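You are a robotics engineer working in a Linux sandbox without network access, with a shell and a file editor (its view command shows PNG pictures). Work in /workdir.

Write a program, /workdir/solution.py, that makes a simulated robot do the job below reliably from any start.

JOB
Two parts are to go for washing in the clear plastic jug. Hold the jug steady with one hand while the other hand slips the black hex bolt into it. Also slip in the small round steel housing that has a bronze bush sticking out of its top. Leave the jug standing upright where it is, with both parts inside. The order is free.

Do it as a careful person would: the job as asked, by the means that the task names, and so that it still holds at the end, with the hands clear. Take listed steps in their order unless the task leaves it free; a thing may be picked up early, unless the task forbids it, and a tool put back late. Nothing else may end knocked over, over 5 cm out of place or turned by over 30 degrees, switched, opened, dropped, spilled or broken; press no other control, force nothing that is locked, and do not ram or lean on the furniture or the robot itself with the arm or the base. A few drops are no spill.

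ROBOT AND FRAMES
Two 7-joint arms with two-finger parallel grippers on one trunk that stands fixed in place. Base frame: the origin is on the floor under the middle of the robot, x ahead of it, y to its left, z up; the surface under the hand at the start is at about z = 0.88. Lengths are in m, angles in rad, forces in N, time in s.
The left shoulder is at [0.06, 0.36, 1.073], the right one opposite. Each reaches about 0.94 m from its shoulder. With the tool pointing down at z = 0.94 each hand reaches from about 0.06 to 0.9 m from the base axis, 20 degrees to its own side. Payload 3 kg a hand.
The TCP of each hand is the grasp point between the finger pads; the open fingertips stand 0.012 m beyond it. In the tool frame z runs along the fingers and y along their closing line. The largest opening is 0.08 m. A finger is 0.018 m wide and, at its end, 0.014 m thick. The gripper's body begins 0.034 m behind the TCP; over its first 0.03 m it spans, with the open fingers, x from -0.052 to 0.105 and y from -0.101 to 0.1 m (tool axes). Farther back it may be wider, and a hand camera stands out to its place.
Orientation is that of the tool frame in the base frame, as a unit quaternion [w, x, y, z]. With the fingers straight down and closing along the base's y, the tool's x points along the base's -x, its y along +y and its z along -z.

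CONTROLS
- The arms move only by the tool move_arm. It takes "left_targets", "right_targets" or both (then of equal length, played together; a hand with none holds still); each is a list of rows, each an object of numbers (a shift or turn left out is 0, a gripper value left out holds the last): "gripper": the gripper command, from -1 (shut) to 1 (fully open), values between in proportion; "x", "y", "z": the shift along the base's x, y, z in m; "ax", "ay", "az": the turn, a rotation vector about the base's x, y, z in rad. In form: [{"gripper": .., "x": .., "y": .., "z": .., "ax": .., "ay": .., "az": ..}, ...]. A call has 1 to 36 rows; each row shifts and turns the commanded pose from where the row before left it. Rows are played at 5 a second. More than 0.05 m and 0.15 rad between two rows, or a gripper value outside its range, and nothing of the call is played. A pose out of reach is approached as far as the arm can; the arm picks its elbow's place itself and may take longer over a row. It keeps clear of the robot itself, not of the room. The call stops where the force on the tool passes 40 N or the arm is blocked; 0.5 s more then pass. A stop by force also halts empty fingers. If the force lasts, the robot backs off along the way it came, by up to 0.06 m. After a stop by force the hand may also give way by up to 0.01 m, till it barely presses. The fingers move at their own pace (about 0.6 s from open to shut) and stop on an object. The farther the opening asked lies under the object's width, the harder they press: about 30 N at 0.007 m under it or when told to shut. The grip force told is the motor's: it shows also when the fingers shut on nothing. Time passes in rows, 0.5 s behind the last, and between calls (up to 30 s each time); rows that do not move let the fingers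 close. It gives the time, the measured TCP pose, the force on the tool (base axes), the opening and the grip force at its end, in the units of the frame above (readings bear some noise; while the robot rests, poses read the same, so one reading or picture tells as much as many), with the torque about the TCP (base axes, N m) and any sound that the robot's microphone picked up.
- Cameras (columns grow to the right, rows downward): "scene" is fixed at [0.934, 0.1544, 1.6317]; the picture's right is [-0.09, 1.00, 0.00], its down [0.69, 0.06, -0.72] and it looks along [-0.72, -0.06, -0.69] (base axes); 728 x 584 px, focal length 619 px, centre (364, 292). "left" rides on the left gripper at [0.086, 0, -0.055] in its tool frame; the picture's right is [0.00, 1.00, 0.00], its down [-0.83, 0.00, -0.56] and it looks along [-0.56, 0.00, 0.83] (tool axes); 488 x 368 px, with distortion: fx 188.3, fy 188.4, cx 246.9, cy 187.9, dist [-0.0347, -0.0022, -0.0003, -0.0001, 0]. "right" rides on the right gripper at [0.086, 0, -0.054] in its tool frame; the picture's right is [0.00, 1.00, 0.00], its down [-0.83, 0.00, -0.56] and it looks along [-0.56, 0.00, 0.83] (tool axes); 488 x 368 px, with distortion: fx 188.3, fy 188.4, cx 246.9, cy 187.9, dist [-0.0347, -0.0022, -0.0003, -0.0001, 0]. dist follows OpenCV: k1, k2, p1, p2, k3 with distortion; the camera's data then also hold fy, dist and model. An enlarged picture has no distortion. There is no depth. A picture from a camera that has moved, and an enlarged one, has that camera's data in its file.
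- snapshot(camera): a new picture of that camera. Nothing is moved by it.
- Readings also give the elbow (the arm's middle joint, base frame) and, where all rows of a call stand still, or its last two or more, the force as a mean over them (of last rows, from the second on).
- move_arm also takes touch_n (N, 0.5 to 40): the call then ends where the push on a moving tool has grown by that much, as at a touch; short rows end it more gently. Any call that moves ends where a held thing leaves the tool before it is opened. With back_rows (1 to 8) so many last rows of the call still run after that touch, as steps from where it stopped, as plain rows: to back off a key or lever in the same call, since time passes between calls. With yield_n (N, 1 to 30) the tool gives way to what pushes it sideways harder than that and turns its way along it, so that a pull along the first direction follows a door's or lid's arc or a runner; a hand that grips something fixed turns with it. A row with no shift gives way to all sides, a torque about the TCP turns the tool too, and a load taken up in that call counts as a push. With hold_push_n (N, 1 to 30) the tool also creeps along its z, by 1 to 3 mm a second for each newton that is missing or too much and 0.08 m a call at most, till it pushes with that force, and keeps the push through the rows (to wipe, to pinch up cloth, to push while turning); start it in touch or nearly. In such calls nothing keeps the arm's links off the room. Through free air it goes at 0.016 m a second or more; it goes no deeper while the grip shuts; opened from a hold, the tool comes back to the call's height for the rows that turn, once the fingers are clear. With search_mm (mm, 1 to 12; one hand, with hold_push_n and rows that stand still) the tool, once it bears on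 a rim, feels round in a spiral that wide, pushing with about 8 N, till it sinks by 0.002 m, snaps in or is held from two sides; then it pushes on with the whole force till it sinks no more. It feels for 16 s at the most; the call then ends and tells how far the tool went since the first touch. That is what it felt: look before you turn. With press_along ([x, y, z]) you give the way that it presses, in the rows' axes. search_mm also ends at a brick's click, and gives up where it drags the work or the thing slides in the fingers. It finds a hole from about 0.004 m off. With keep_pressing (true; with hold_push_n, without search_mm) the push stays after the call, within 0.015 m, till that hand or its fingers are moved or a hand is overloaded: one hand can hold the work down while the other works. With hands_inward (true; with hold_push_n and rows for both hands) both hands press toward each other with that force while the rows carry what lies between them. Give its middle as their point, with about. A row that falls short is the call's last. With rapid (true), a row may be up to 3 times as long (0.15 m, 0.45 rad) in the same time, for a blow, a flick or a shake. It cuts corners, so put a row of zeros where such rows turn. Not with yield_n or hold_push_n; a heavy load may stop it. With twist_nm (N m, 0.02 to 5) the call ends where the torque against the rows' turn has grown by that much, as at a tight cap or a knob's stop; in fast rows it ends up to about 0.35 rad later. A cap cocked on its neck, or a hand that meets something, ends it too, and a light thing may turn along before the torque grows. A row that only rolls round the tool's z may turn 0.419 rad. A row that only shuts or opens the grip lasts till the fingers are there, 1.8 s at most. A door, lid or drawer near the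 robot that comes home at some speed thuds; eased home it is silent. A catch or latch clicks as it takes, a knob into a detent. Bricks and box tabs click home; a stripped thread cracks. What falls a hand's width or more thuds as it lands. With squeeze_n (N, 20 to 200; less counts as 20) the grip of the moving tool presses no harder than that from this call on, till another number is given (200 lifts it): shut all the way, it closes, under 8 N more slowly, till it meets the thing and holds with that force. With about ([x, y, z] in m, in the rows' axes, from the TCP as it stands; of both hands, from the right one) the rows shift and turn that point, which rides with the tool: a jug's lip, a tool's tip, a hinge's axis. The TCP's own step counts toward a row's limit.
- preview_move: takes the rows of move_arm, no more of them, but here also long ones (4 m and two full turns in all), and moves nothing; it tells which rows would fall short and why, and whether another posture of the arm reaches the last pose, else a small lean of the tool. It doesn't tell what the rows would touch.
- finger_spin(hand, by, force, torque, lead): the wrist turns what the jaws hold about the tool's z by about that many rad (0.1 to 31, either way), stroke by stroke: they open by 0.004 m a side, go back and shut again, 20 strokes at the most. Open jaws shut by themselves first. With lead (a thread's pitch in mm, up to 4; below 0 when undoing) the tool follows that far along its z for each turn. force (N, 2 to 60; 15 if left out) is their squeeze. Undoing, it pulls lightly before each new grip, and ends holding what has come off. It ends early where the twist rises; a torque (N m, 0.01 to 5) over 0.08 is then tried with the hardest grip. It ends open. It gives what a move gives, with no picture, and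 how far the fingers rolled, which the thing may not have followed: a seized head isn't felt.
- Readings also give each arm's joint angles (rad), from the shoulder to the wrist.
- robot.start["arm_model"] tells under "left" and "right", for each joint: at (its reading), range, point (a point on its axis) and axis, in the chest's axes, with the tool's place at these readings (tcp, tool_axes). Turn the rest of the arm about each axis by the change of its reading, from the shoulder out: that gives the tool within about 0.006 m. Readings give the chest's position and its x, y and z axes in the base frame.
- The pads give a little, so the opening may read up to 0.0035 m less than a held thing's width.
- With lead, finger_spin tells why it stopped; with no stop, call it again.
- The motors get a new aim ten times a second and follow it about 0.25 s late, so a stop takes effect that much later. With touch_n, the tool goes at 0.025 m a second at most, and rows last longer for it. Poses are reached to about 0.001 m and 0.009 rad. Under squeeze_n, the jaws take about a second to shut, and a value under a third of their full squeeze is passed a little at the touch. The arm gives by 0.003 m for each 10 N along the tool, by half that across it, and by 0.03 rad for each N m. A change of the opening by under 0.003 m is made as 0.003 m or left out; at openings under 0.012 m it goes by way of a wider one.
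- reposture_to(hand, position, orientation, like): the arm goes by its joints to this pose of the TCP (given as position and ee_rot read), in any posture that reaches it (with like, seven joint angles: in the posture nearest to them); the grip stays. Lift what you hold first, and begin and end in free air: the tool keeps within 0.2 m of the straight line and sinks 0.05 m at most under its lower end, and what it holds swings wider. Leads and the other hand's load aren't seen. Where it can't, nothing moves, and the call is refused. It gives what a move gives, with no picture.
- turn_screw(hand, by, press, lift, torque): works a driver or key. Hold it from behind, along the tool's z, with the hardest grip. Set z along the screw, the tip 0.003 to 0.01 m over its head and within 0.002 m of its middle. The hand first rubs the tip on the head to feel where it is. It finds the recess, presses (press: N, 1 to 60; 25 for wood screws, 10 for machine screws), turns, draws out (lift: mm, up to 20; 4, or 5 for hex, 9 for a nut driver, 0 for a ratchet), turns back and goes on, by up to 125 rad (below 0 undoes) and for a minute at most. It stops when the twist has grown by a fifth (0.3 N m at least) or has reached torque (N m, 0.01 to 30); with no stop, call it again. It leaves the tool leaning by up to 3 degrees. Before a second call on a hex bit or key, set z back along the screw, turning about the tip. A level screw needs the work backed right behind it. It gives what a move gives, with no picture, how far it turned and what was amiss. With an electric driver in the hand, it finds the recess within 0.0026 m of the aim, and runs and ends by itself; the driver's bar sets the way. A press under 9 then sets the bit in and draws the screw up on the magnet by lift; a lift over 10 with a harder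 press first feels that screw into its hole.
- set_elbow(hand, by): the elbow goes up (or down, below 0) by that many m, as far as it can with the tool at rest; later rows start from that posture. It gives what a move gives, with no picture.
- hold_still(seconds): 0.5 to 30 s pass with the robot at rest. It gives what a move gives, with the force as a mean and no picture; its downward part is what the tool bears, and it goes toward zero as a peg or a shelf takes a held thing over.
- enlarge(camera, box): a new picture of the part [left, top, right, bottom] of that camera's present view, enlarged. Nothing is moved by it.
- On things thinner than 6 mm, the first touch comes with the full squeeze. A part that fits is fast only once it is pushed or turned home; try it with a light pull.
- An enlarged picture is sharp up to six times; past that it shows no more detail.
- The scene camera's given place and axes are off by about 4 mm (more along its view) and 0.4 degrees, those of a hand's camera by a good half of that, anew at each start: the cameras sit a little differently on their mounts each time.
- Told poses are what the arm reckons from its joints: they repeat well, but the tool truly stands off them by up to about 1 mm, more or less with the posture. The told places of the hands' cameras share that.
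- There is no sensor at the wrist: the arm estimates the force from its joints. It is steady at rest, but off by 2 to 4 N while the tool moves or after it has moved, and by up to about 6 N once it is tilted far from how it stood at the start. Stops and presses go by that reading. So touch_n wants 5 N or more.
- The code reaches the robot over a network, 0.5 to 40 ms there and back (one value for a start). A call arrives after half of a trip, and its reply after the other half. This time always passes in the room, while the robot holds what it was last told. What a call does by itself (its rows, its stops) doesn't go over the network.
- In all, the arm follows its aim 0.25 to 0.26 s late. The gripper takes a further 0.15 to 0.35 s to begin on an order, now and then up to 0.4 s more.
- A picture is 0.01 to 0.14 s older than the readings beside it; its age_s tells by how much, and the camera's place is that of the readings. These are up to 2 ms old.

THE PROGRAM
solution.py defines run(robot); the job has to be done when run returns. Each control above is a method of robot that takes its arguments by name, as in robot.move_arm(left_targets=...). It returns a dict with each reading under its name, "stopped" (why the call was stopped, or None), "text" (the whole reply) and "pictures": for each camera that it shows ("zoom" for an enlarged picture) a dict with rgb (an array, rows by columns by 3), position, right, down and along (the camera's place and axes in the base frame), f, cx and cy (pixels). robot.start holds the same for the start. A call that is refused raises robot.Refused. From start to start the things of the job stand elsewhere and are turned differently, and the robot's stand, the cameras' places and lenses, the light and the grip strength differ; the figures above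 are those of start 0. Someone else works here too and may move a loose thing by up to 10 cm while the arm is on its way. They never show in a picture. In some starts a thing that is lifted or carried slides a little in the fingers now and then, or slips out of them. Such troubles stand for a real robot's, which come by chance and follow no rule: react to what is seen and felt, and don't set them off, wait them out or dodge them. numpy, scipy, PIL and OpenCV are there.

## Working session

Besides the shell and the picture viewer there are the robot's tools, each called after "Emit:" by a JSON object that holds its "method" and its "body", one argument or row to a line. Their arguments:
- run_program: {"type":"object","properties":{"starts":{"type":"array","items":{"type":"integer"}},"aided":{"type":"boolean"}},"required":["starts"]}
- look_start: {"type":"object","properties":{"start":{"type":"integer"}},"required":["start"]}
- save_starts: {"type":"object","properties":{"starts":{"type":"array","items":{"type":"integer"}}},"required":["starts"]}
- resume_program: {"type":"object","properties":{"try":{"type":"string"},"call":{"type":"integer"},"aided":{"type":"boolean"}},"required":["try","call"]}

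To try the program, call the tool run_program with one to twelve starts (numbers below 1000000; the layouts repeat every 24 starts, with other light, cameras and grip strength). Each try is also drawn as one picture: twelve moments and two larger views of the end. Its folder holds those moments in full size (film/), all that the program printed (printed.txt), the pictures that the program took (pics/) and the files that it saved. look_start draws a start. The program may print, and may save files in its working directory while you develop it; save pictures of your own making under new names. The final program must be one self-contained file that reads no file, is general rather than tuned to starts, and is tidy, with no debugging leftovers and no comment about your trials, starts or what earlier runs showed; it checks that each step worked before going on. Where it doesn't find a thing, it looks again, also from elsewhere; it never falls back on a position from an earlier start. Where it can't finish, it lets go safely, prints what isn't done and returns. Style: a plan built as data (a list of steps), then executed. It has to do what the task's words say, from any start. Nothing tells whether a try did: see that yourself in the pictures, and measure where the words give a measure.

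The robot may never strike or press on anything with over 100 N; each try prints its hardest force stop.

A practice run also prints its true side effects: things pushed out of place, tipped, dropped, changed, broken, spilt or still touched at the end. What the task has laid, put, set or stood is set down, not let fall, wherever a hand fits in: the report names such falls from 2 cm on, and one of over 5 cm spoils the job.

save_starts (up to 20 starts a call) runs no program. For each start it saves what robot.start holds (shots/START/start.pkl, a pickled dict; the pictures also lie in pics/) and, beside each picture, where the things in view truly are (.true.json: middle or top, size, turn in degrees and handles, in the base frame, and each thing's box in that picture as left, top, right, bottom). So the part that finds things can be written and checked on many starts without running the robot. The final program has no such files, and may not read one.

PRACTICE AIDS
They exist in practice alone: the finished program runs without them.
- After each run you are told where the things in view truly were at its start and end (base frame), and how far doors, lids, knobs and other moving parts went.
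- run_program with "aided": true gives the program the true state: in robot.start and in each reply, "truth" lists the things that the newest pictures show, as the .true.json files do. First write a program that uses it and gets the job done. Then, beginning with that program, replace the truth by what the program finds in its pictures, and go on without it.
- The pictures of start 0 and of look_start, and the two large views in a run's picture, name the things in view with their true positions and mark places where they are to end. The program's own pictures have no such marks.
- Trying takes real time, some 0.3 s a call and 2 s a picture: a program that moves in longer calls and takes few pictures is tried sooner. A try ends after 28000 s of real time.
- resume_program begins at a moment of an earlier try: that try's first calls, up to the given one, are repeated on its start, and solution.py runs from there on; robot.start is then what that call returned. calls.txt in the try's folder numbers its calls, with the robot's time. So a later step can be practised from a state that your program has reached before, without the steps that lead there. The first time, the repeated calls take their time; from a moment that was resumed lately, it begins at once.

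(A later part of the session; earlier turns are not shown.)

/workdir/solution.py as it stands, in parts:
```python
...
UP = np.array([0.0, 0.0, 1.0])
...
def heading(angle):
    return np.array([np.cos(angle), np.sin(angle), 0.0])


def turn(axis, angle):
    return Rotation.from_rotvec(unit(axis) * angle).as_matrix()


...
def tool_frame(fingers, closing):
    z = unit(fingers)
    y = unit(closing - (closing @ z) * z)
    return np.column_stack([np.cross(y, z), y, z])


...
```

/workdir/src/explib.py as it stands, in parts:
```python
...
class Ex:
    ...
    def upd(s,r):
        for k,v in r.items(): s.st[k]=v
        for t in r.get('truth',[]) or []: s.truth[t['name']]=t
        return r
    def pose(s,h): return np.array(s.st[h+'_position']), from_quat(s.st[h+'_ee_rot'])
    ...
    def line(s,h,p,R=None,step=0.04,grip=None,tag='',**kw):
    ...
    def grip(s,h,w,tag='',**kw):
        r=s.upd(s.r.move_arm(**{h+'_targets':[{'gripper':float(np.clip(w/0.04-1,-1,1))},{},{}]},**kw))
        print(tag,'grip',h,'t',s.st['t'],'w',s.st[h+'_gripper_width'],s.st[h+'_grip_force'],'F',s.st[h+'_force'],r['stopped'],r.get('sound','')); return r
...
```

Emit:
{"method": "run_program", "body": {
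  "starts": [0,1,7],
  "aided": true
}}

```text
start 0: the program ran to its end; ended at 109 s after 68 calls; force stops 0; side effects: none; picture: runs/010_start0/film.png
truly, at the start (base frame, m): measuring jug middle [0.415, 0.005, 0.952], turned -175.0 degrees; hex bolt middle [0.562, 0.102, 0.888], turned 89.0 degrees; bush housing middle [0.371, 0.277, 0.895], turned -12.0 degrees; left bronze bush middle [0.371, 0.277, 0.913], slid to 0.0 (shut 0.0, open 0.016); lock washer middle [0.517, 0.261, 0.883], turned 147.0 degrees; lock washer middle [0.517, 0.233, 0.883], turned 178.0 degrees; long shaft key middle [0.524, 0.448, 0.893], turned 89.0 degrees; lock washer middle [0.515, 0.203, 0.883], turned -142.0 degrees; scouring sponge middle [0.55, -0.225, 0.896]; lock washer middle [0.514, 0.169, 0.883], turned 75.0 degrees
truly, at the end (base frame, m): measuring jug middle [0.415, 0.005, 0.952], turned -175.0 degrees; hex bolt middle [0.562, 0.102, 0.888], turned 89.0 degrees; bush housing middle [0.447, 0.26, 0.895], turned -11.0 degrees; left bronze bush middle [0.447, 0.26, 0.913], slid to 0.0 (shut 0.0, open 0.016); lock washer middle [0.517, 0.261, 0.883], turned 147.0 degrees; lock washer middle [0.517, 0.233, 0.883], turned 178.0 degrees; lock washer middle [0.515, 0.203, 0.883], turned -142.0 degrees; lock washer middle [0.514, 0.169, 0.883], turned 75.0 degrees; lock washer middle [0.514, 0.137, 0.883], turned 22.0 degrees; lock washer middle [0.512, 0.107, 0.883], turned -35.0 degrees; long shaft key middle [0.524, 0.448, 0.893], turned 89.0 degrees; back-up plate middle [0.672, 0.339, 0.887], turned 90.0 degrees; retaining ring middle [0.696, 0.146, 0.881], turned 90.0 degrees; flanged taper bushing middle [0.678, 0.55, 0.919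], turned 90.0 degrees; scouring sponge middle [0.55, -0.225, 0.896]
truly, parts that move: left bronze bush slides from 0 (shut) to 16 (open) mm: 0 at the start, 0 to 0 on the way, 0 at the end
, 0, -0.09] stopped in row 6 (left hand): the held thing left the tool;  t 57.8 [  3.7  -0.5 -28. ] tilt 0 w 0.0237 30.0 Fz 3.5
 grip left t 60.1 w 0.08 0.0 F [-0.9, -1.6, -0.5] None 
 left t 61.3 err [-0.9  0.8 -1.5] 0.4 F [-1.4, 0.1, 0.3] w 0.08 0.0 q [ 0.112 -0.414  0.168  2.63   0.091  0.918  0.208] stop None 
===== boss
 grip left t 65.9 w 0.08 0.1 F [-1.6, 0.0, 0.6] None 
 left t 66.8 err [-0.4 -1.   0.4] 0.3 F [-1.0, -1.1, 0.6] w 0.08 0.2 q [ 0.105 -0.281  0.188  2.686  0.073  0.735  0.227] stop None 
 left t 68.0 err [ 0.8  0.3 -0.5] 0.5 F [1.0, -0.9, 1.6] w 0.08 0.0 q [ 0.089 -0.12   0.199  2.724  0.042  0.536  0.258] stop None 
 grip left t 70.0 w 0.0478 29.9 F [1.4, -1.4, 1.8] None 
   REL shut t 70.0 [-0.5 -0.3 -5.9] tilt 0 w 0.0478 29.9 Fz 1.8
   REL up1 None t 70.9 [ 0.1 -0.1 -6. ] tilt 0 w 0.0478 29.8 Fz -4.0
   REL still t 73.4 [ 0.1 -0.1 -6. ] tilt 0 w 0.0478 29.9 Fz -4.3
   REL still t 75.9 [ 0.1 -0.1 -6. ] tilt 0 w 0.0478 30.0 Fz -4.3
   REL still t 78.4 [ 0.1 -0.1 -6. ] tilt 0 w 0.0478 29.7 Fz -4.4
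   REL [0, 0, 0.03] None t 79.5 [-0.4 -0.6 -6.2] tilt 0 w 0.0478 29.9 Fz -4.8
   REL [0, 0, 0.06] stopped in row 4 (left hand): the held thing left the tool;  t 80.7 [   3.2   11.5 -100.2] tilt 0 w 0.038 0.1 Fz 2.6
 grip left t 83.0 w 0.08 0.1 F [1.3, -0.7, 2.0] None 
 left t 84.1 err [-0.4  0.1  0.6] 0.4 F [0.3, 0.1, 1.3] w 0.08 0.0 q [ 0.108 -0.485  0.157  2.491  0.079  1.129  0.215] stop None 
===== bush
 grip left t 88.8 w 0.08 0.1 F [0.0, 0.1, 1.6] None 
 left t 89.9 err [-0.4  0.1  0.2] 0.1 F [-2.4, -0.1, 1.4] w 0.08 0.1 q [ 0.094 -0.326  0.161  2.663  0.07   0.801  0.199] stop None 
 left t 90.8 err [ 0.6  0.2 -0.2] 0.5 F [-0.8, -2.4, 0.4] w 0.08 0.0 q [ 0.089 -0.182  0.168  2.714  0.065  0.604  0.201] stop None 
 grip left t 92.9 w 0.0235 30.3 F [-0.4, -1.5, -0.2] None 
   REL shut t 92.9 [ -0.6  -0.4 -28.1] tilt 0 w 0.0235 30.3 Fz -0.2
   REL up1 None t 93.8 [ -0.4  -0.1 -28.4] tilt 0 w 0.0235 30.1 Fz -4.5
   REL still t 96.3 [ -0.6  -0.1 -28.2] tilt 0 w 0.0235 30.2 Fz -4.5
   REL still t 98.8 [ -0.6  -0.1 -28.2] tilt 0 w 0.0235 30.1 Fz -4.6
   REL still t 101.3 [ -0.6  -0.2 -28.2] tilt 0 w 0.0235 30.0 Fz -4.6
   REL [0, 0, 0.03] stopped in row 3 (left hand): the held thing left the tool;  t 102.4 [ -0.6  -0.8 -68.1] tilt 0 w 0.0 23.4 Fz -1.5
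 grip left t 104.1 w 0.0798 0.0 F [-0.2, -1.7, -1.5] None 
 left t 105.2 err [-0.7  0.2  0.6] 0.1 F [-0.8, 1.6, 0.6] w 0.0798 0.2 q [ 0.098 -0.449  0.143  2.545  0.073  1.044  0.19 ] stop None

start 1: the program ran to its end; ended at 112 s after 70 calls; force stops 0; side effects: none; picture: runs/010_start1/film.png
truly, at the start (base frame, m): measuring jug middle [0.767, -0.138, 0.952], turned -160.0 degrees; hex bolt middle [0.562, 0.052, 0.888], turned 89.0 degrees; bush housing middle [0.408, 0.183, 0.895], turned 135.0 degrees; scouring sponge middle [0.55, -0.275, 0.896]; lock washer middle [0.517, 0.184, 0.883], turned 178.0 degrees; lock washer middle [0.517, 0.212, 0.883], turned 147.0 degrees; lock washer middle [0.514, 0.153, 0.883], turned -142.0 degrees; lock washer middle [0.514, 0.119, 0.883], turned 75.0 degrees; left bronze bush middle [0.408, 0.183, 0.913], slid to 0.0 (shut 0.0, open 0.016); back-up plate middle [0.672, 0.289, 0.887], turned 90.0 degrees; lock washer middle [0.514, 0.087, 0.883], turned 22.0 degrees; retaining ring middle [0.696, 0.096, 0.881], turned 90.0 degrees; lock washer middle [0.512, 0.057, 0.883], turned -35.0 degrees; long shaft key middle [0.524, 0.398, 0.893], turned 89.0 degrees; red shop rag middle [0.582, -0.447, 0.883], its own corners [[0.655, -0.536, 0.883], [0.67, -0.379, 0.883], [0.514, -0.361, 0.886], [0.498, -0.517, 0.883]], 100% lying open; oil brush middle [0.42, -0.362, 0.884], turned -98.0 degrees
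truly, at the end (base frame, m): measuring jug middle [0.767, -0.138, 0.952], turned -160.0 degrees; hex bolt middle [0.562, 0.052, 0.888], turned 89.0 degrees; bush housing middle [0.461, 0.182, 0.895], turned 124.0 degrees; left bronze bush middle [0.461, 0.182, 0.913], slid to 0.0 (shut 0.0, open 0.016); lock washer middle [0.517, 0.184, 0.883], turned 178.0 degrees; lock washer middle [0.514, 0.153, 0.883], turned -142.0 degrees; lock washer middle [0.517, 0.212, 0.883], turned 147.0 degrees; lock washer middle [0.514, 0.119, 0.883], turned 75.0 degrees; lock washer middle [0.514, 0.087, 0.883], turned 22.0 degrees; lock washer middle [0.512, 0.057, 0.883], turned -35.0 degrees; long shaft key middle [0.524, 0.398, 0.893], turned 89.0 degrees; back-up plate middle [0.672, 0.289, 0.887], turned 90.0 degrees; retaining ring middle [0.696, 0.096, 0.881], turned 90.0 degrees; scouring sponge middle [0.55, -0.275, 0.896]; flanged taper bushing middle [0.678, 0.5, 0.919], turned 90.0 degrees; red shop rag middle [0.582, -0.447, 0.883], its own corners [[0.655, -0.536, 0.883], [0.67, -0.379, 0.883], [0.514, -0.361, 0.886], [0.498, -0.517, 0.883]], 100% lying open
truly, parts that move: left bronze bush slides from 0 (shut) to 16 (open) mm: 0 at the start, 0 to 0 on the way, 0 at the end
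 Fz -7.4
   REL still t 67.3 [-0.1 -0.1 -7. ] tilt 0 w 0.0479 26.0 Fz -7.5
   REL still t 69.8 [-0.1 -0.1 -7. ] tilt 0 w 0.0479 26.3 Fz -7.5
   REL [0, 0, 0.03] None t 70.9 [-0.8  0.4 -7.1] tilt 0 w 0.0479 26.3 Fz -7.3
   REL [0, 0, 0.06] None t 72.2 [ 0.   0.  -6.9] tilt 0 w 0.0479 25.6 Fz -7.5
   REL [0.1, 0, 0] stopped in row 4 (left hand): the held thing left the tool;  t 73.5 [ -27.8   -4.1 -105.6] tilt 1 w 0.0172 0.1 Fz -0.3
 grip left t 75.4 w 0.0796 0.0 F [-0.3, 1.5, -1.9] None 
 left t 76.5 err [-0.1 -0.2  0. ] 0.3 F [1.4, 0.9, -4.9] w 0.0796 0.0 q [ 0.222 -0.286  0.157  2.297  0.049  1.133  0.349] stop None 
===== bush
 grip left t 81.2 w 0.0796 0.1 F [1.6, 0.8, -4.4] None 
 left t 82.5 err [-0.6  0.3 -0.2] 0.3 F [0.2, -1.4, 0.9] w 0.0796 0.0 q [ 0.234 -0.208  0.185  2.546  0.058  0.794  0.372] stop None 
 left t 83.5 err [0.3 0.  0.5] 0.4 F [0.0, 1.7, 0.4] w 0.0796 0.1 q [ 0.225 -0.073  0.194  2.588  0.028  0.625  0.403] stop None 
 grip left t 85.2 w 0.0238 25.5 F [-0.1, 0.3, -0.4] None 
   REL shut t 85.2 [ -0.3   0.1 -29. ] tilt 0 w 0.0238 25.5 Fz -0.4
   REL up1 None t 86.1 [ -0.4   0.2 -28.7] tilt 0 w 0.0238 25.8 Fz -6.2
   REL still t 88.6 [  0.   -0.3 -29.4] tilt 0 w 0.0238 26.3 Fz -6.0
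   REL still t 91.1 [  0.   -0.3 -29.4] tilt 0 w 0.0238 26.0 Fz -6.0
   REL still t 93.7 [  0.   -0.3 -29.4] tilt 0 w 0.0238 25.8 Fz -6.0
   REL [0, 0, 0.03] None t 94.8 [ -0.1   0.1 -30.7] tilt 0 w 0.0238 25.7 Fz -8.5
   REL [0, 0, 0.06] None t 96.1 [ -0.4   0.6 -33. ] tilt 0 w 0.0238 25.8 Fz -5.8
   REL [0.1, 0, 0] None t 97.6 [ -0.4  -0.3 -32.7] tilt 0 w 0.0238 25.8 Fz -6.8
   REL [0, -0.1, 0] None t 99.1 [ -0.6   0.1 -32.1] tilt 0 w 0.0238 26.3 Fz -6.2
   REL [-0.1, 0.1, 0] None t 100.7 [  0.1   0.1 -32.4] tilt 0 w 0.0238 25.8 Fz -6.8
   REL [0.1, 0, 0] None t 101.8 [  0.1  -0.1 -33.7] tilt 0 w 0.0234 25.6 Fz -6.4
   REL [-0.1, 0, 0] None t 102.9 [  0.4   0.2 -33.5] tilt 0 w 0.0234 25.3 Fz -5.6
   REL [0, 0, -0.09] None t 104.6 [ -0.1   0.3 -33.7] tilt 0 w 0.0234 26.2 Fz -4.2
 left t 105.8 err [0.6 0.  4.8] 0.3 F [-1.0, 1.7, -3.9] w 0.0234 25.9 q [ 0.227 -0.084  0.194  2.587  0.024  0.635  0.398] stop stopped in row 1 (left hand): the force on the tool changed by as much as was asked; the commanded pose now lies on the row's line, as far along as the tool got 
 grip left t 107.5 w 0.0798 0.0 F [-0.2, 1.6, -1.2] None 
 left t 108.6 err [-0.2  0.4 -0.1] 0.2 F [-0.4, -2.5, -2.5] w 0.0798 0.0 q [ 0.232 -0.279  0.18   2.487  0.066  0.93   0.37 ] stop None

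start 7: the program ran to its end; ended at 101 s after 63 calls; force stops 1, the hardest at 40 N; side effects: none; picture: runs/010_start7/film.png
truly, at the start (base frame, m): measuring jug middle [0.73, -0.115, 0.952], turned 180.0 degrees; hex bolt middle [0.612, 0.052, 0.888], turned 89.0 degrees; bush housing middle [0.418, 0.128, 0.895], turned -45.0 degrees; lock washer middle [0.567, 0.212, 0.883], turned 147.0 degrees; scouring sponge middle [0.6, -0.275, 0.896]; lock washer middle [0.567, 0.184, 0.883], turned 178.0 degrees; long shaft key middle [0.574, 0.398, 0.893], turned 89.0 degrees; lock washer middle [0.564, 0.153, 0.883], turned -142.0 degrees; back-up plate middle [0.722, 0.289, 0.887], turned 90.0 degrees; left bronze bush middle [0.418, 0.128, 0.913], slid to 0.0 (shut 0.0, open 0.016); lock washer middle [0.564, 0.119, 0.883], turned 75.0 degrees; lock washer middle [0.564, 0.087, 0.883], turned 22.0 degrees; oil brush middle [0.47, -0.362, 0.884], turned -98.0 degrees
truly, at the end (base frame, m): measuring jug middle [0.73, -0.115, 0.952], turned 180.0 degrees; hex bolt middle [0.612, 0.052, 0.888], turned 89.0 degrees; bush housing middle [0.494, 0.222, 0.908], turned 30.0 degrees; left bronze bush middle [0.494, 0.239, 0.9], slid to 0.0 (shut 0.0, open 0.016); lock washer middle [0.567, 0.212, 0.883], turned 147.0 degrees; lock washer middle [0.567, 0.184, 0.883], turned 178.0 degrees; lock washer middle [0.564, 0.153, 0.883], turned -142.0 degrees; lock washer middle [0.564, 0.119, 0.883], turned 75.0 degrees; lock washer middle [0.564, 0.087, 0.883], turned 22.0 degrees; lock washer middle [0.562, 0.058, 0.883], turned -35.0 degrees; long shaft key middle [0.574, 0.398, 0.893], turned 89.0 degrees; back-up plate middle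 [0.722, 0.289, 0.887], turned 90.0 degrees; retaining ring middle [0.746, 0.096, 0.881], turned 90.0 degrees; scouring sponge middle [0.6, -0.275, 0.896]; oil brush middle [0.47, -0.362, 0.884], turned -98.0 degrees; flanged taper bushing middle [0.728, 0.5, 0.919], turned 90.0 degrees
truly, parts that move: left bronze bush slides from 0 (shut) to 16 (open) mm: 0 at the start, 0 to 0 on the way, 0 at the end
 t 51.2 err [-0.2  0.5 -1.2] 0.4 F [0.7, -0.7, -1.0] w 0.0796 0.1 q [ 0.246 -0.286  0.319  2.564  0.124  0.852  0.471] stop None 
===== boss
 grip left t 55.9 w 0.0796 0.1 F [0.8, -0.9, -1.0] None 
 left t 57.0 err [ 0.2  0.2 -0.8] 0.4 F [-1.1, -0.9, -1.4] w 0.0796 0.0 q [ 0.178 -0.297  0.22   2.702  0.096  0.735  0.321] stop None 
 left t 57.9 err [-0.4 -0.1  1.2] 0.3 F [-0.4, -0.3, 0.2] w 0.0796 0.0 q [ 0.162 -0.143  0.239  2.745  0.058  0.534  0.347] stop None 
 grip left t 59.4 w 0.0479 32.0 F [-0.7, -0.1, -0.3] None 
   REL shut t 59.4 [-0.5  0.  -7.6] tilt 0 w 0.0479 32.0 Fz -0.3
   REL up1 None t 60.3 [ 0.2 -0.1 -7.6] tilt 0 w 0.0479 32.2 Fz -5.9
   REL still t 62.8 [ 0.2  0.2 -7.1] tilt 0 w 0.0479 32.4 Fz -5.7
   REL still t 65.3 [ 0.2  0.2 -7.1] tilt 0 w 0.0479 32.1 Fz -5.7
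   REL still t 67.8 [ 0.2  0.2 -7.1] tilt 0 w 0.0479 32.2 Fz -5.8
   REL [0, 0, 0.03] None t 68.9 [ 0.3 -0.3 -7.4] tilt 0 w 0.0479 32.1 Fz -5.6
   REL [0, 0, 0.06] None t 70.2 [ 0.   0.4 -7.7] tilt 0 w 0.0479 31.3 Fz -5.5
   REL [0.1, 0, 0] stopped in row 5 (left hand): the held thing left the tool;  t 71.6 [ -24.    -2.  -107.8] tilt 0 w 0.0017 0.1 Fz -0.6
 grip left t 73.5 w 0.0799 0.1 F [-2.0, -0.8, -1.4] None 
 left t 74.6 err [0.5 0.2 0. ] 0.4 F [-1.1, -1.5, -2.4] w 0.0799 0.0 q [ 0.127 -0.23   0.178  2.239  0.04   1.127  0.278] stop None 
===== bush
 grip left t 79.3 w 0.0799 0.0 F [-1.0, -2.1, -2.4] None 
 left t 80.6 err [ 0.1  0.3 -0.1] 0.4 F [-0.6, -0.1, 0.5] w 0.0799 0.0 q [ 0.138 -0.148  0.197  2.484  0.047  0.803  0.305] stop None 
 left t 81.5 err [-0.8 -0.2 -0.4] 0.4 F [-1.9, -1.6, -0.5] w 0.0799 0.1 q [ 0.134 -0.021  0.202  2.529  0.014  0.637  0.323] stop None 
 grip left t 83.4 w 0.0238 32.1 F [-0.7, -1.7, -0.8] None 
   REL shut t 83.4 [  0.    0.2 -28. ] tilt 0 w 0.0238 32.1 Fz -0.8
   REL up1 None t 84.3 [  0.2   0.2 -28.5] tilt 0 w 0.0238 32.1 Fz -4.9
   REL still t 86.8 [  0.2   0.2 -28.1] tilt 0 w 0.0238 32.1 Fz -5.1
   REL still t 89.3 [  0.2   0.2 -28.1] tilt 0 w 0.0238 32.4 Fz -5.1
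   REL still t 91.8 [  0.2   0.2 -28.1] tilt 0 w 0.0238 31.2 Fz -5.1
   REL [0, 0, 0.03] None t 92.9 [ -0.6   0.3 -28.5] tilt 0 w 0.0238 31.9 Fz -5.3
   REL [0, 0, 0.06] stopped in row 4 (left hand): the held thing left the tool;  t 94.4 [  -0.6   15.5 -114.4] tilt 113 w 0.0 24.3 Fz -0.2
 grip left t 96.1 w 0.0799 0.1 F [-1.1, 0.3, -0.4] None 
 left t 97.2 err [0.6 0.2 0.3] 0.3 F [0.3, -0.6, -1.3] w 0.0799 0.1 q [ 0.14  -0.312  0.178  2.265  0.063  1.185  0.281] stop None
```

```bash
cd /workdir; for s in 0 1 7; do echo START $s; grep -E "REL|====" runs/010_start$s/printed.txt | sed 's/stopped in row/STOP/; s/(left hand): the held thing left the tool;//' | cut -c1-120; done
```

```text
START 0
===== bush
   REL shut t 6.5 [ 63.8 -26.9 -28.1] tilt 0 w 0.0 23.1 Fz 1.9
   REL up1 None t 7.4 [ 63.9 -27.  -37.7] tilt 0 w 0.0 23.0 Fz 1.2
   REL still t 9.9 [ 63.9 -27.  -37.7] tilt 0 w 0.0 22.6 Fz 1.2
   REL still t 12.5 [ 63.9 -27.  -37.7] tilt 0 w 0.0 23.3 Fz 1.2
   REL still t 15.0 [ 63.9 -27.  -37.7] tilt 0 w 0.0 23.3 Fz 1.2
   REL [0, 0, 0.03] None t 16.1 [ 63.4 -27.1 -67.8] tilt 0 w 0.0 23.5 Fz 2.2
   REL [0, 0, 0.06] None t 17.4 [  63.4  -27.4 -127.7] tilt 0 w 0.0 23.6 Fz 0.0
   REL [0.1, 0, 0] None t 18.9 [ -36.9  -26.9 -127.9] tilt 0 w 0.0 23.5 Fz 1.2
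   REL [0, -0.1, 0] None t 20.4 [ -36.3   73.6 -128. ] tilt 0 w 0.0 23.1 Fz 2.0
   REL [-0.1, 0.1, 0] None t 21.9 [  63.3  -27.1 -127.2] tilt 0 w 0.0 23.0 Fz 0.2
   REL [0.1, 0, 0] None t 23.1 [ -36.9  -27.5 -127.9] tilt 0 w 0.0 23.3 Fz 1.1
   REL [-0.1, 0, 0] None t 24.2 [  63.9  -26.7 -127.1] tilt 0 w 0.0 23.6 Fz 0.6
   REL [0, 0, -0.09] None t 25.9 [ 63.7 -27.  -38.4] tilt 0 w 0.0 23.4 Fz 0.5
===== boss
   REL shut t 38.0 [ 0.2 -0.5 -6.4] tilt 0 w 0.0478 30.3 Fz 1.6
   REL up1 None t 39.0 [ 0.9  0.1 -6.5] tilt 0 w 0.0478 30.2 Fz -3.7
   REL still t 41.5 [ 1.   0.1 -6.6] tilt 0 w 0.0478 29.8 Fz -4.2
   REL still t 44.0 [ 0.   0.1 -6.6] tilt 0 w 0.0478 29.7 Fz -4.2
   REL still t 46.5 [ 0.   0.2 -6.6] tilt 0 w 0.0478 30.3 Fz -4.2
   REL [0, 0, 0.03] None t 47.6 [ 0.3 -1.  -6.2] tilt 0 w 0.0478 30.0 Fz -5.3
   REL [0, 0, 0.06] None t 48.9 [ 0.2 -0.8 -6.4] tilt 0 w 0.0478 30.1 Fz -3.9
   REL [0.1, 0, 0] None t 50.4 [ 0.5 -0.8 -6.9] tilt 0 w 0.0478 29.8 Fz -4.4
   REL [0, -0.1, 0] None t 52.1 [ 0.9 -0.3 -6.7] tilt 0 w 0.0478 30.0 Fz -5.5
   REL [-0.1, 0.1, 0] None t 53.6 [ 0.7  0.  -6.6] tilt 0 w 0.0478 30.3 Fz -4.2
   REL [0.1, 0, 0] None t 54.7 [ 0.7 -0.8 -6.5] tilt 0 w 0.0478 29.9 Fz -2.6
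   REL [-0.1, 0, 0] None t 55.9 [ 0.  -0.2 -6.4] tilt 0 w 0.0478 30.0 Fz -4.6
   REL [0, 0, -0.09] STOP 6   t 57.8 [  3.7  -0.5 -28. ] tilt 0 w 0.0237 30.0 Fz 3.5
===== boss
   REL shut t 70.0 [-0.5 -0.3 -5.9] tilt 0 w 0.0478 29.9 Fz 1.8
   REL up1 None t 70.9 [ 0.1 -0.1 -6. ] tilt 0 w 0.0478 29.8 Fz -4.0
   REL still t 73.4 [ 0.1 -0.1 -6. ] tilt 0 w 0.0478 29.9 Fz -4.3
   REL still t 75.9 [ 0.1 -0.1 -6. ] tilt 0 w 0.0478 30.0 Fz -4.3
   REL still t 78.4 [ 0.1 -0.1 -6. ] tilt 0 w 0.0478 29.7 Fz -4.4
   REL [0, 0, 0.03] None t 79.5 [-0.4 -0.6 -6.2] tilt 0 w 0.0478 29.9 Fz -4.8
   REL [0, 0, 0.06] STOP 4   t 80.7 [   3.2   11.5 -100.2] tilt 0 w 0.038 0.1 Fz 2.6
===== bush
   REL shut t 92.9 [ -0.6  -0.4 -28.1] tilt 0 w 0.0235 30.3 Fz -0.2
   REL up1 None t 93.8 [ -0.4  -0.1 -28.4] tilt 0 w 0.0235 30.1 Fz -4.5
   REL still t 96.3 [ -0.6  -0.1 -28.2] tilt 0 w 0.0235 30.2 Fz -4.5
   REL still t 98.8 [ -0.6  -0.1 -28.2] tilt 0 w 0.0235 30.1 Fz -4.6
   REL still t 101.3 [ -0.6  -0.2 -28.2] tilt 0 w 0.0235 30.0 Fz -4.6
   REL [0, 0, 0.03] STOP 3   t 102.4 [ -0.6  -0.8 -68.1] tilt 0 w 0.0 23.4 Fz -1.5
START 1
===== bush
   REL shut t 6.1 [ -0.1  -0.2 -28.6] tilt 0 w 0.0238 25.9 Fz 0.3
   REL up1 None t 7.1 [  0.1   0.3 -29.1] tilt 0 w 0.0238 26.2 Fz -5.9
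   REL still t 9.6 [  0.1   0.4 -29. ] tilt 0 w 0.0238 25.7 Fz -6.5
   REL still t 12.1 [  0.1   0.4 -30. ] tilt 0 w 0.0238 26.2 Fz -6.4
   REL still t 14.6 [  0.1   0.4 -30. ] tilt 0 w 0.0238 26.2 Fz -6.4
   REL [0, 0, 0.03] STOP 3   t 15.9 [ -0.1   0.3 -68.9] tilt 0 w 0.0 20.3 Fz -0.6
===== boss
   REL shut t 27.3 [ 0.4 -0.2 -6.5] tilt 0 w 0.0479 26.1 Fz -2.3
   REL up1 None t 28.2 [-0.2 -0.3 -6.6] tilt 0 w 0.0479 26.2 Fz -6.4
   REL still t 30.8 [-0.1  0.5 -6.3] tilt 0 w 0.0479 26.0 Fz -5.9
   REL still t 33.3 [-0.1  0.5 -6.3] tilt 0 w 0.0479 26.4 Fz -5.8
   REL still t 35.8 [-0.1  0.5 -6.3] tilt 0 w 0.0479 26.0 Fz -5.8
   REL [0, 0, 0.03] None t 36.9 [ 0.4  0.5 -6.3] tilt 0 w 0.0479 26.5 Fz -8.1
   REL [0, 0, 0.06] None t 38.2 [ 0.4  0.6 -7. ] tilt 0 w 0.0479 26.0 Fz -5.8
   REL [0.1, 0, 0] None t 39.8 [ 0.  -0.4 -6.6] tilt 0 w 0.0479 26.0 Fz -6.6
   REL [0, -0.1, 0] None t 41.3 [ 0.3 -0.3 -6.8] tilt 0 w 0.0479 26.1 Fz -7.6
   REL [-0.1, 0.1, 0] None t 43.5 [ 0.  -0.2 -7. ] tilt 0 w 0.0479 26.4 Fz -5.6
   REL [0.1, 0, 0] None t 45.4 [ 0.2 -0.4 -6.6] tilt 0 w 0.0479 26.0 Fz -8.3
   REL [-0.1, 0, 0] None t 47.3 [ 0.5  0.  -7.1] tilt 0 w 0.0479 25.7 Fz -6.5
   REL [0, 0, -0.09] None t 49.0 [-0.1  0.4 -6.8] tilt 0 w 0.0479 26.0 Fz -4.0
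===== boss
   REL shut t 61.3 [-0.5  0.5 -6.4] tilt 0 w 0.0479 26.2 Fz -0.5
   REL up1 None t 62.2 [-0.4 -0.1 -7.1] tilt 0 w 0.0479 25.5 Fz -5.7
   REL still t 64.8 [-0.1 -0.1 -7. ] tilt 0 w 0.0479 25.6 Fz -7.4
   REL still t 67.3 [-0.1 -0.1 -7. ] tilt 0 w 0.0479 26.0 Fz -7.5
   REL still t 69.8 [-0.1 -0.1 -7. ] tilt 0 w 0.0479 26.3 Fz -7.5
   REL [0, 0, 0.03] None t 70.9 [-0.8  0.4 -7.1] tilt 0 w 0.0479 26.3 Fz -7.3
   REL [0, 0, 0.06] None t 72.2 [ 0.   0.  -6.9] tilt 0 w 0.0479 25.6 Fz -7.5
   REL [0.1, 0, 0] STOP 4   t 73.5 [ -27.8   -4.1 -105.6] tilt 1 w 0.0172 0.1 Fz -0.3
===== bush
   REL shut t 85.2 [ -0.3   0.1 -29. ] tilt 0 w 0.0238 25.5 Fz -0.4
   REL up1 None t 86.1 [ -0.4   0.2 -28.7] tilt 0 w 0.0238 25.8 Fz -6.2
   REL still t 88.6 [  0.   -0.3 -29.4] tilt 0 w 0.0238 26.3 Fz -6.0
   REL still t 91.1 [  0.   -0.3 -29.4] tilt 0 w 0.0238 26.0 Fz -6.0
   REL still t 93.7 [  0.   -0.3 -29.4] tilt 0 w 0.0238 25.8 Fz -6.0
   REL [0, 0, 0.03] None t 94.8 [ -0.1   0.1 -30.7] tilt 0 w 0.0238 25.7 Fz -8.5
   REL [0, 0, 0.06] None t 96.1 [ -0.4   0.6 -33. ] tilt 0 w 0.0238 25.8 Fz -5.8
   REL [0.1, 0, 0] None t 97.6 [ -0.4  -0.3 -32.7] tilt 0 w 0.0238 25.8 Fz -6.8
   REL [0, -0.1, 0] None t 99.1 [ -0.6   0.1 -32.1] tilt 0 w 0.0238 26.3 Fz -6.2
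   REL [-0.1, 0.1, 0] None t 100.7 [  0.1   0.1 -32.4] tilt 0 w 0.0238 25.8 Fz -6.8
   REL [0.1, 0, 0] None t 101.8 [  0.1  -0.1 -33.7] tilt 0 w 0.0234 25.6 Fz -6.4
   REL [-0.1, 0, 0] None t 102.9 [  0.4   0.2 -33.5] tilt 0 w 0.0234 25.3 Fz -5.6
   REL [0, 0, -0.09] None t 104.6 [ -0.1   0.3 -33.7] tilt 0 w 0.0234 26.2 Fz -4.2
START 7
===== bush
   REL shut t 6.3 [ -0.6   0.1 -28. ] tilt 0 w 0.0238 31.6 Fz -1.6
   REL up1 None t 7.2 [ -1.1   0.  -27.9] tilt 0 w 0.0238 32.1 Fz -4.7
   REL still t 9.7 [ -1.1  -0.1 -27.7] tilt 0 w 0.0238 32.2 Fz -5.6
   REL still t 12.2 [ -1.1  -0.1 -27.7] tilt 0 w 0.0238 31.8 Fz -5.5
   REL still t 14.7 [ -1.1  -0.1 -27.7] tilt 0 w 0.0238 31.4 Fz -5.7
   REL [0, 0, 0.03] STOP 3   t 15.7 [  1.1   3.  -68.2] tilt 0 w 0.0 24.7 Fz -0.2
===== boss
   REL shut t 27.4 [  3.1  54.4 -26.3] tilt 0 w 0.0 25.1 Fz -0.2
   REL up1 None t 28.3 [  3.2  54.5 -36.5] tilt 0 w 0.0 25.6 Fz -1.4
   REL still t 30.8 [  3.3  54.4 -36.3] tilt 0 w 0.0 24.9 Fz -1.4
   REL still t 33.3 [  3.3  54.4 -36.3] tilt 0 w 0.0 25.4 Fz -1.4
   REL still t 35.8 [  3.3  54.4 -36.3] tilt 0 w 0.0 25.1 Fz -1.3
   REL [0, 0, 0.03] None t 37.0 [  3.8  54.1 -66.6] tilt 0 w 0.0 25.4 Fz -1.6
   REL [0, 0, 0.06] None t 38.3 [   3.5   54.1 -126.2] tilt 0 w 0.0 25.0 Fz -2.0
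   REL [0.1, 0, 0] None t 39.8 [ -97.3   54.3 -126.3] tilt 0 w 0.0 25.0 Fz -0.7
   REL [0, -0.1, 0] None t 41.3 [ -96.3  154.6 -126.7] tilt 0 w 0.0 25.3 Fz -0.3
   REL [-0.1, 0.1, 0] None t 42.8 [   3.4   54.7 -126.1] tilt 0 w 0.0 24.6 Fz -1.3
   REL [0.1, 0, 0] None t 43.9 [ -97.2   54.6 -126.3] tilt 0 w 0.0 24.8 Fz -2.7
   REL [-0.1, 0, 0] None t 45.0 [   3.6   54.4 -126.1] tilt 0 w 0.0 24.9 Fz 0.2
   REL [0, 0, -0.09] None t 46.7 [  3.6  54.5 -36.4] tilt 0 w 0.0 25.3 Fz 0.4
===== boss
   REL shut t 59.4 [-0.5  0.  -7.6] tilt 0 w 0.0479 32.0 Fz -0.3
   REL up1 None t 60.3 [ 0.2 -0.1 -7.6] tilt 0 w 0.0479 32.2 Fz -5.9
   REL still t 62.8 [ 0.2  0.2 -7.1] tilt 0 w 0.0479 32.4 Fz -5.7
   REL still t 65.3 [ 0.2  0.2 -7.1] tilt 0 w 0.0479 32.1 Fz -5.7
   REL still t 67.8 [ 0.2  0.2 -7.1] tilt 0 w 0.0479 32.2 Fz -5.8
   REL [0, 0, 0.03] None t 68.9 [ 0.3 -0.3 -7.4] tilt 0 w 0.0479 32.1 Fz -5.6
   REL [0, 0, 0.06] None t 70.2 [ 0.   0.4 -7.7] tilt 0 w 0.0479 31.3 Fz -5.5
   REL [0.1, 0, 0] STOP 5   t 71.6 [ -24.    -2.  -107.8] tilt 0 w 0.0017 0.1 Fz -0.6
===== bush
   REL shut t 83.4 [  0.    0.2 -28. ] tilt 0 w 0.0238 32.1 Fz -0.8
   REL up1 None t 84.3 [  0.2   0.2 -28.5] tilt 0 w 0.0238 32.1 Fz -4.9
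   REL still t 86.8 [  0.2   0.2 -28.1] tilt 0 w 0.0238 32.1 Fz -5.1
   REL still t 89.3 [  0.2   0.2 -28.1] tilt 0 w 0.0238 32.4 Fz -5.1
   REL still t 91.8 [  0.2   0.2 -28.1] tilt 0 w 0.0238 31.2 Fz -5.1
   REL [0, 0, 0.03] None t 92.9 [ -0.6   0.3 -28.5] tilt 0 w 0.0238 31.9 Fz -5.3
   REL [0, 0, 0.06] STOP 4   t 94.4 [  -0.6   15.5 -114.4] tilt 113 w 0.0 24.3 Fz -0.2
```

```bash
cd /workdir; cat > e6.py <<'E'
def run(robot):
    x=Ex(robot); g='left'
    D=tool_frame(-UP,heading(np.pi/2))
    def T(n): return x.truth[n]
    def rel(n,tag):
        t=T(n); p=x.pose(g)[0]; print('   REL',tag,'t',x.st['t'],np.round(1000*(np.array(t['centre'])-p),1),'tilt',t['tilt'],'w',x.st[g+'_gripper_width'],x.st[g+'_grip_force'],'Fz',x.st[g+'_force'][2])
    def mv(n,d,k):
        r=x.upd(robot.move_arm(left_targets=[dict(zip('xyz',map(float,np.array(d)/k)))]*k)); rel(n,str(d)+' '+str(r['stopped'])[:17]); return not r['stopped']
    first=True
    for n,z in [('bush housing',0.9015)]*3+[('hex bolt',0.8935)]*2:
        x.upd(robot.snapshot(camera='scene'))
        if n=='bush housing' and T(n)['tilt']>10: continue
        print('=====',n); x.grip(g,0.08 if n[0]=='b' else 0.04)
        R=D if n[0]=='b' else turn(UP,wrap(np.radians(T(n)['yaw']-90)))@D
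        for h in (0.08,0.03,0):
            P=np.array(T(n)['centre']); P[2]=z
            x.line(g,P+UP*h,R)
        if first:
            for w,kw in ((0.044,{}),(0.04,{}),(0.03,{}),(0.01,{}),(0.002,{}),(0,{}),(0,dict(squeeze_n=60)),(0,dict(squeeze_n=150)),(0.02,dict(squeeze_n=150)),(0,dict(squeeze_n=200))):
                x.grip(g,w,tag=f'FORCE {w} {kw}',**kw)
            first=False
        else: x.grip(g,0)
        rel(n,'shut'); ok=x.st[g+'_gripper_width']>0.005
        for d,k in (([0,0,0.05],4),([0,0.1,0],5),([0,-0.1,0],5),([0,0,0.05],4),([0,0,-0.09],6)):
            ok=ok and mv(n,d,k)
        if ok: x.line(g,P,R,touch_n=6)
        x.grip(g,0.08 if n[0]=='b' else 0.04); x.line(g,x.pose(g)[0]+UP*0.08,R)
def wrap(a): return (a+np.pi/2)%np.pi-np.pi/2
E
cat src/kin_old.py src/explib.py e6.py > solution.py
```

```text
(no output)
```

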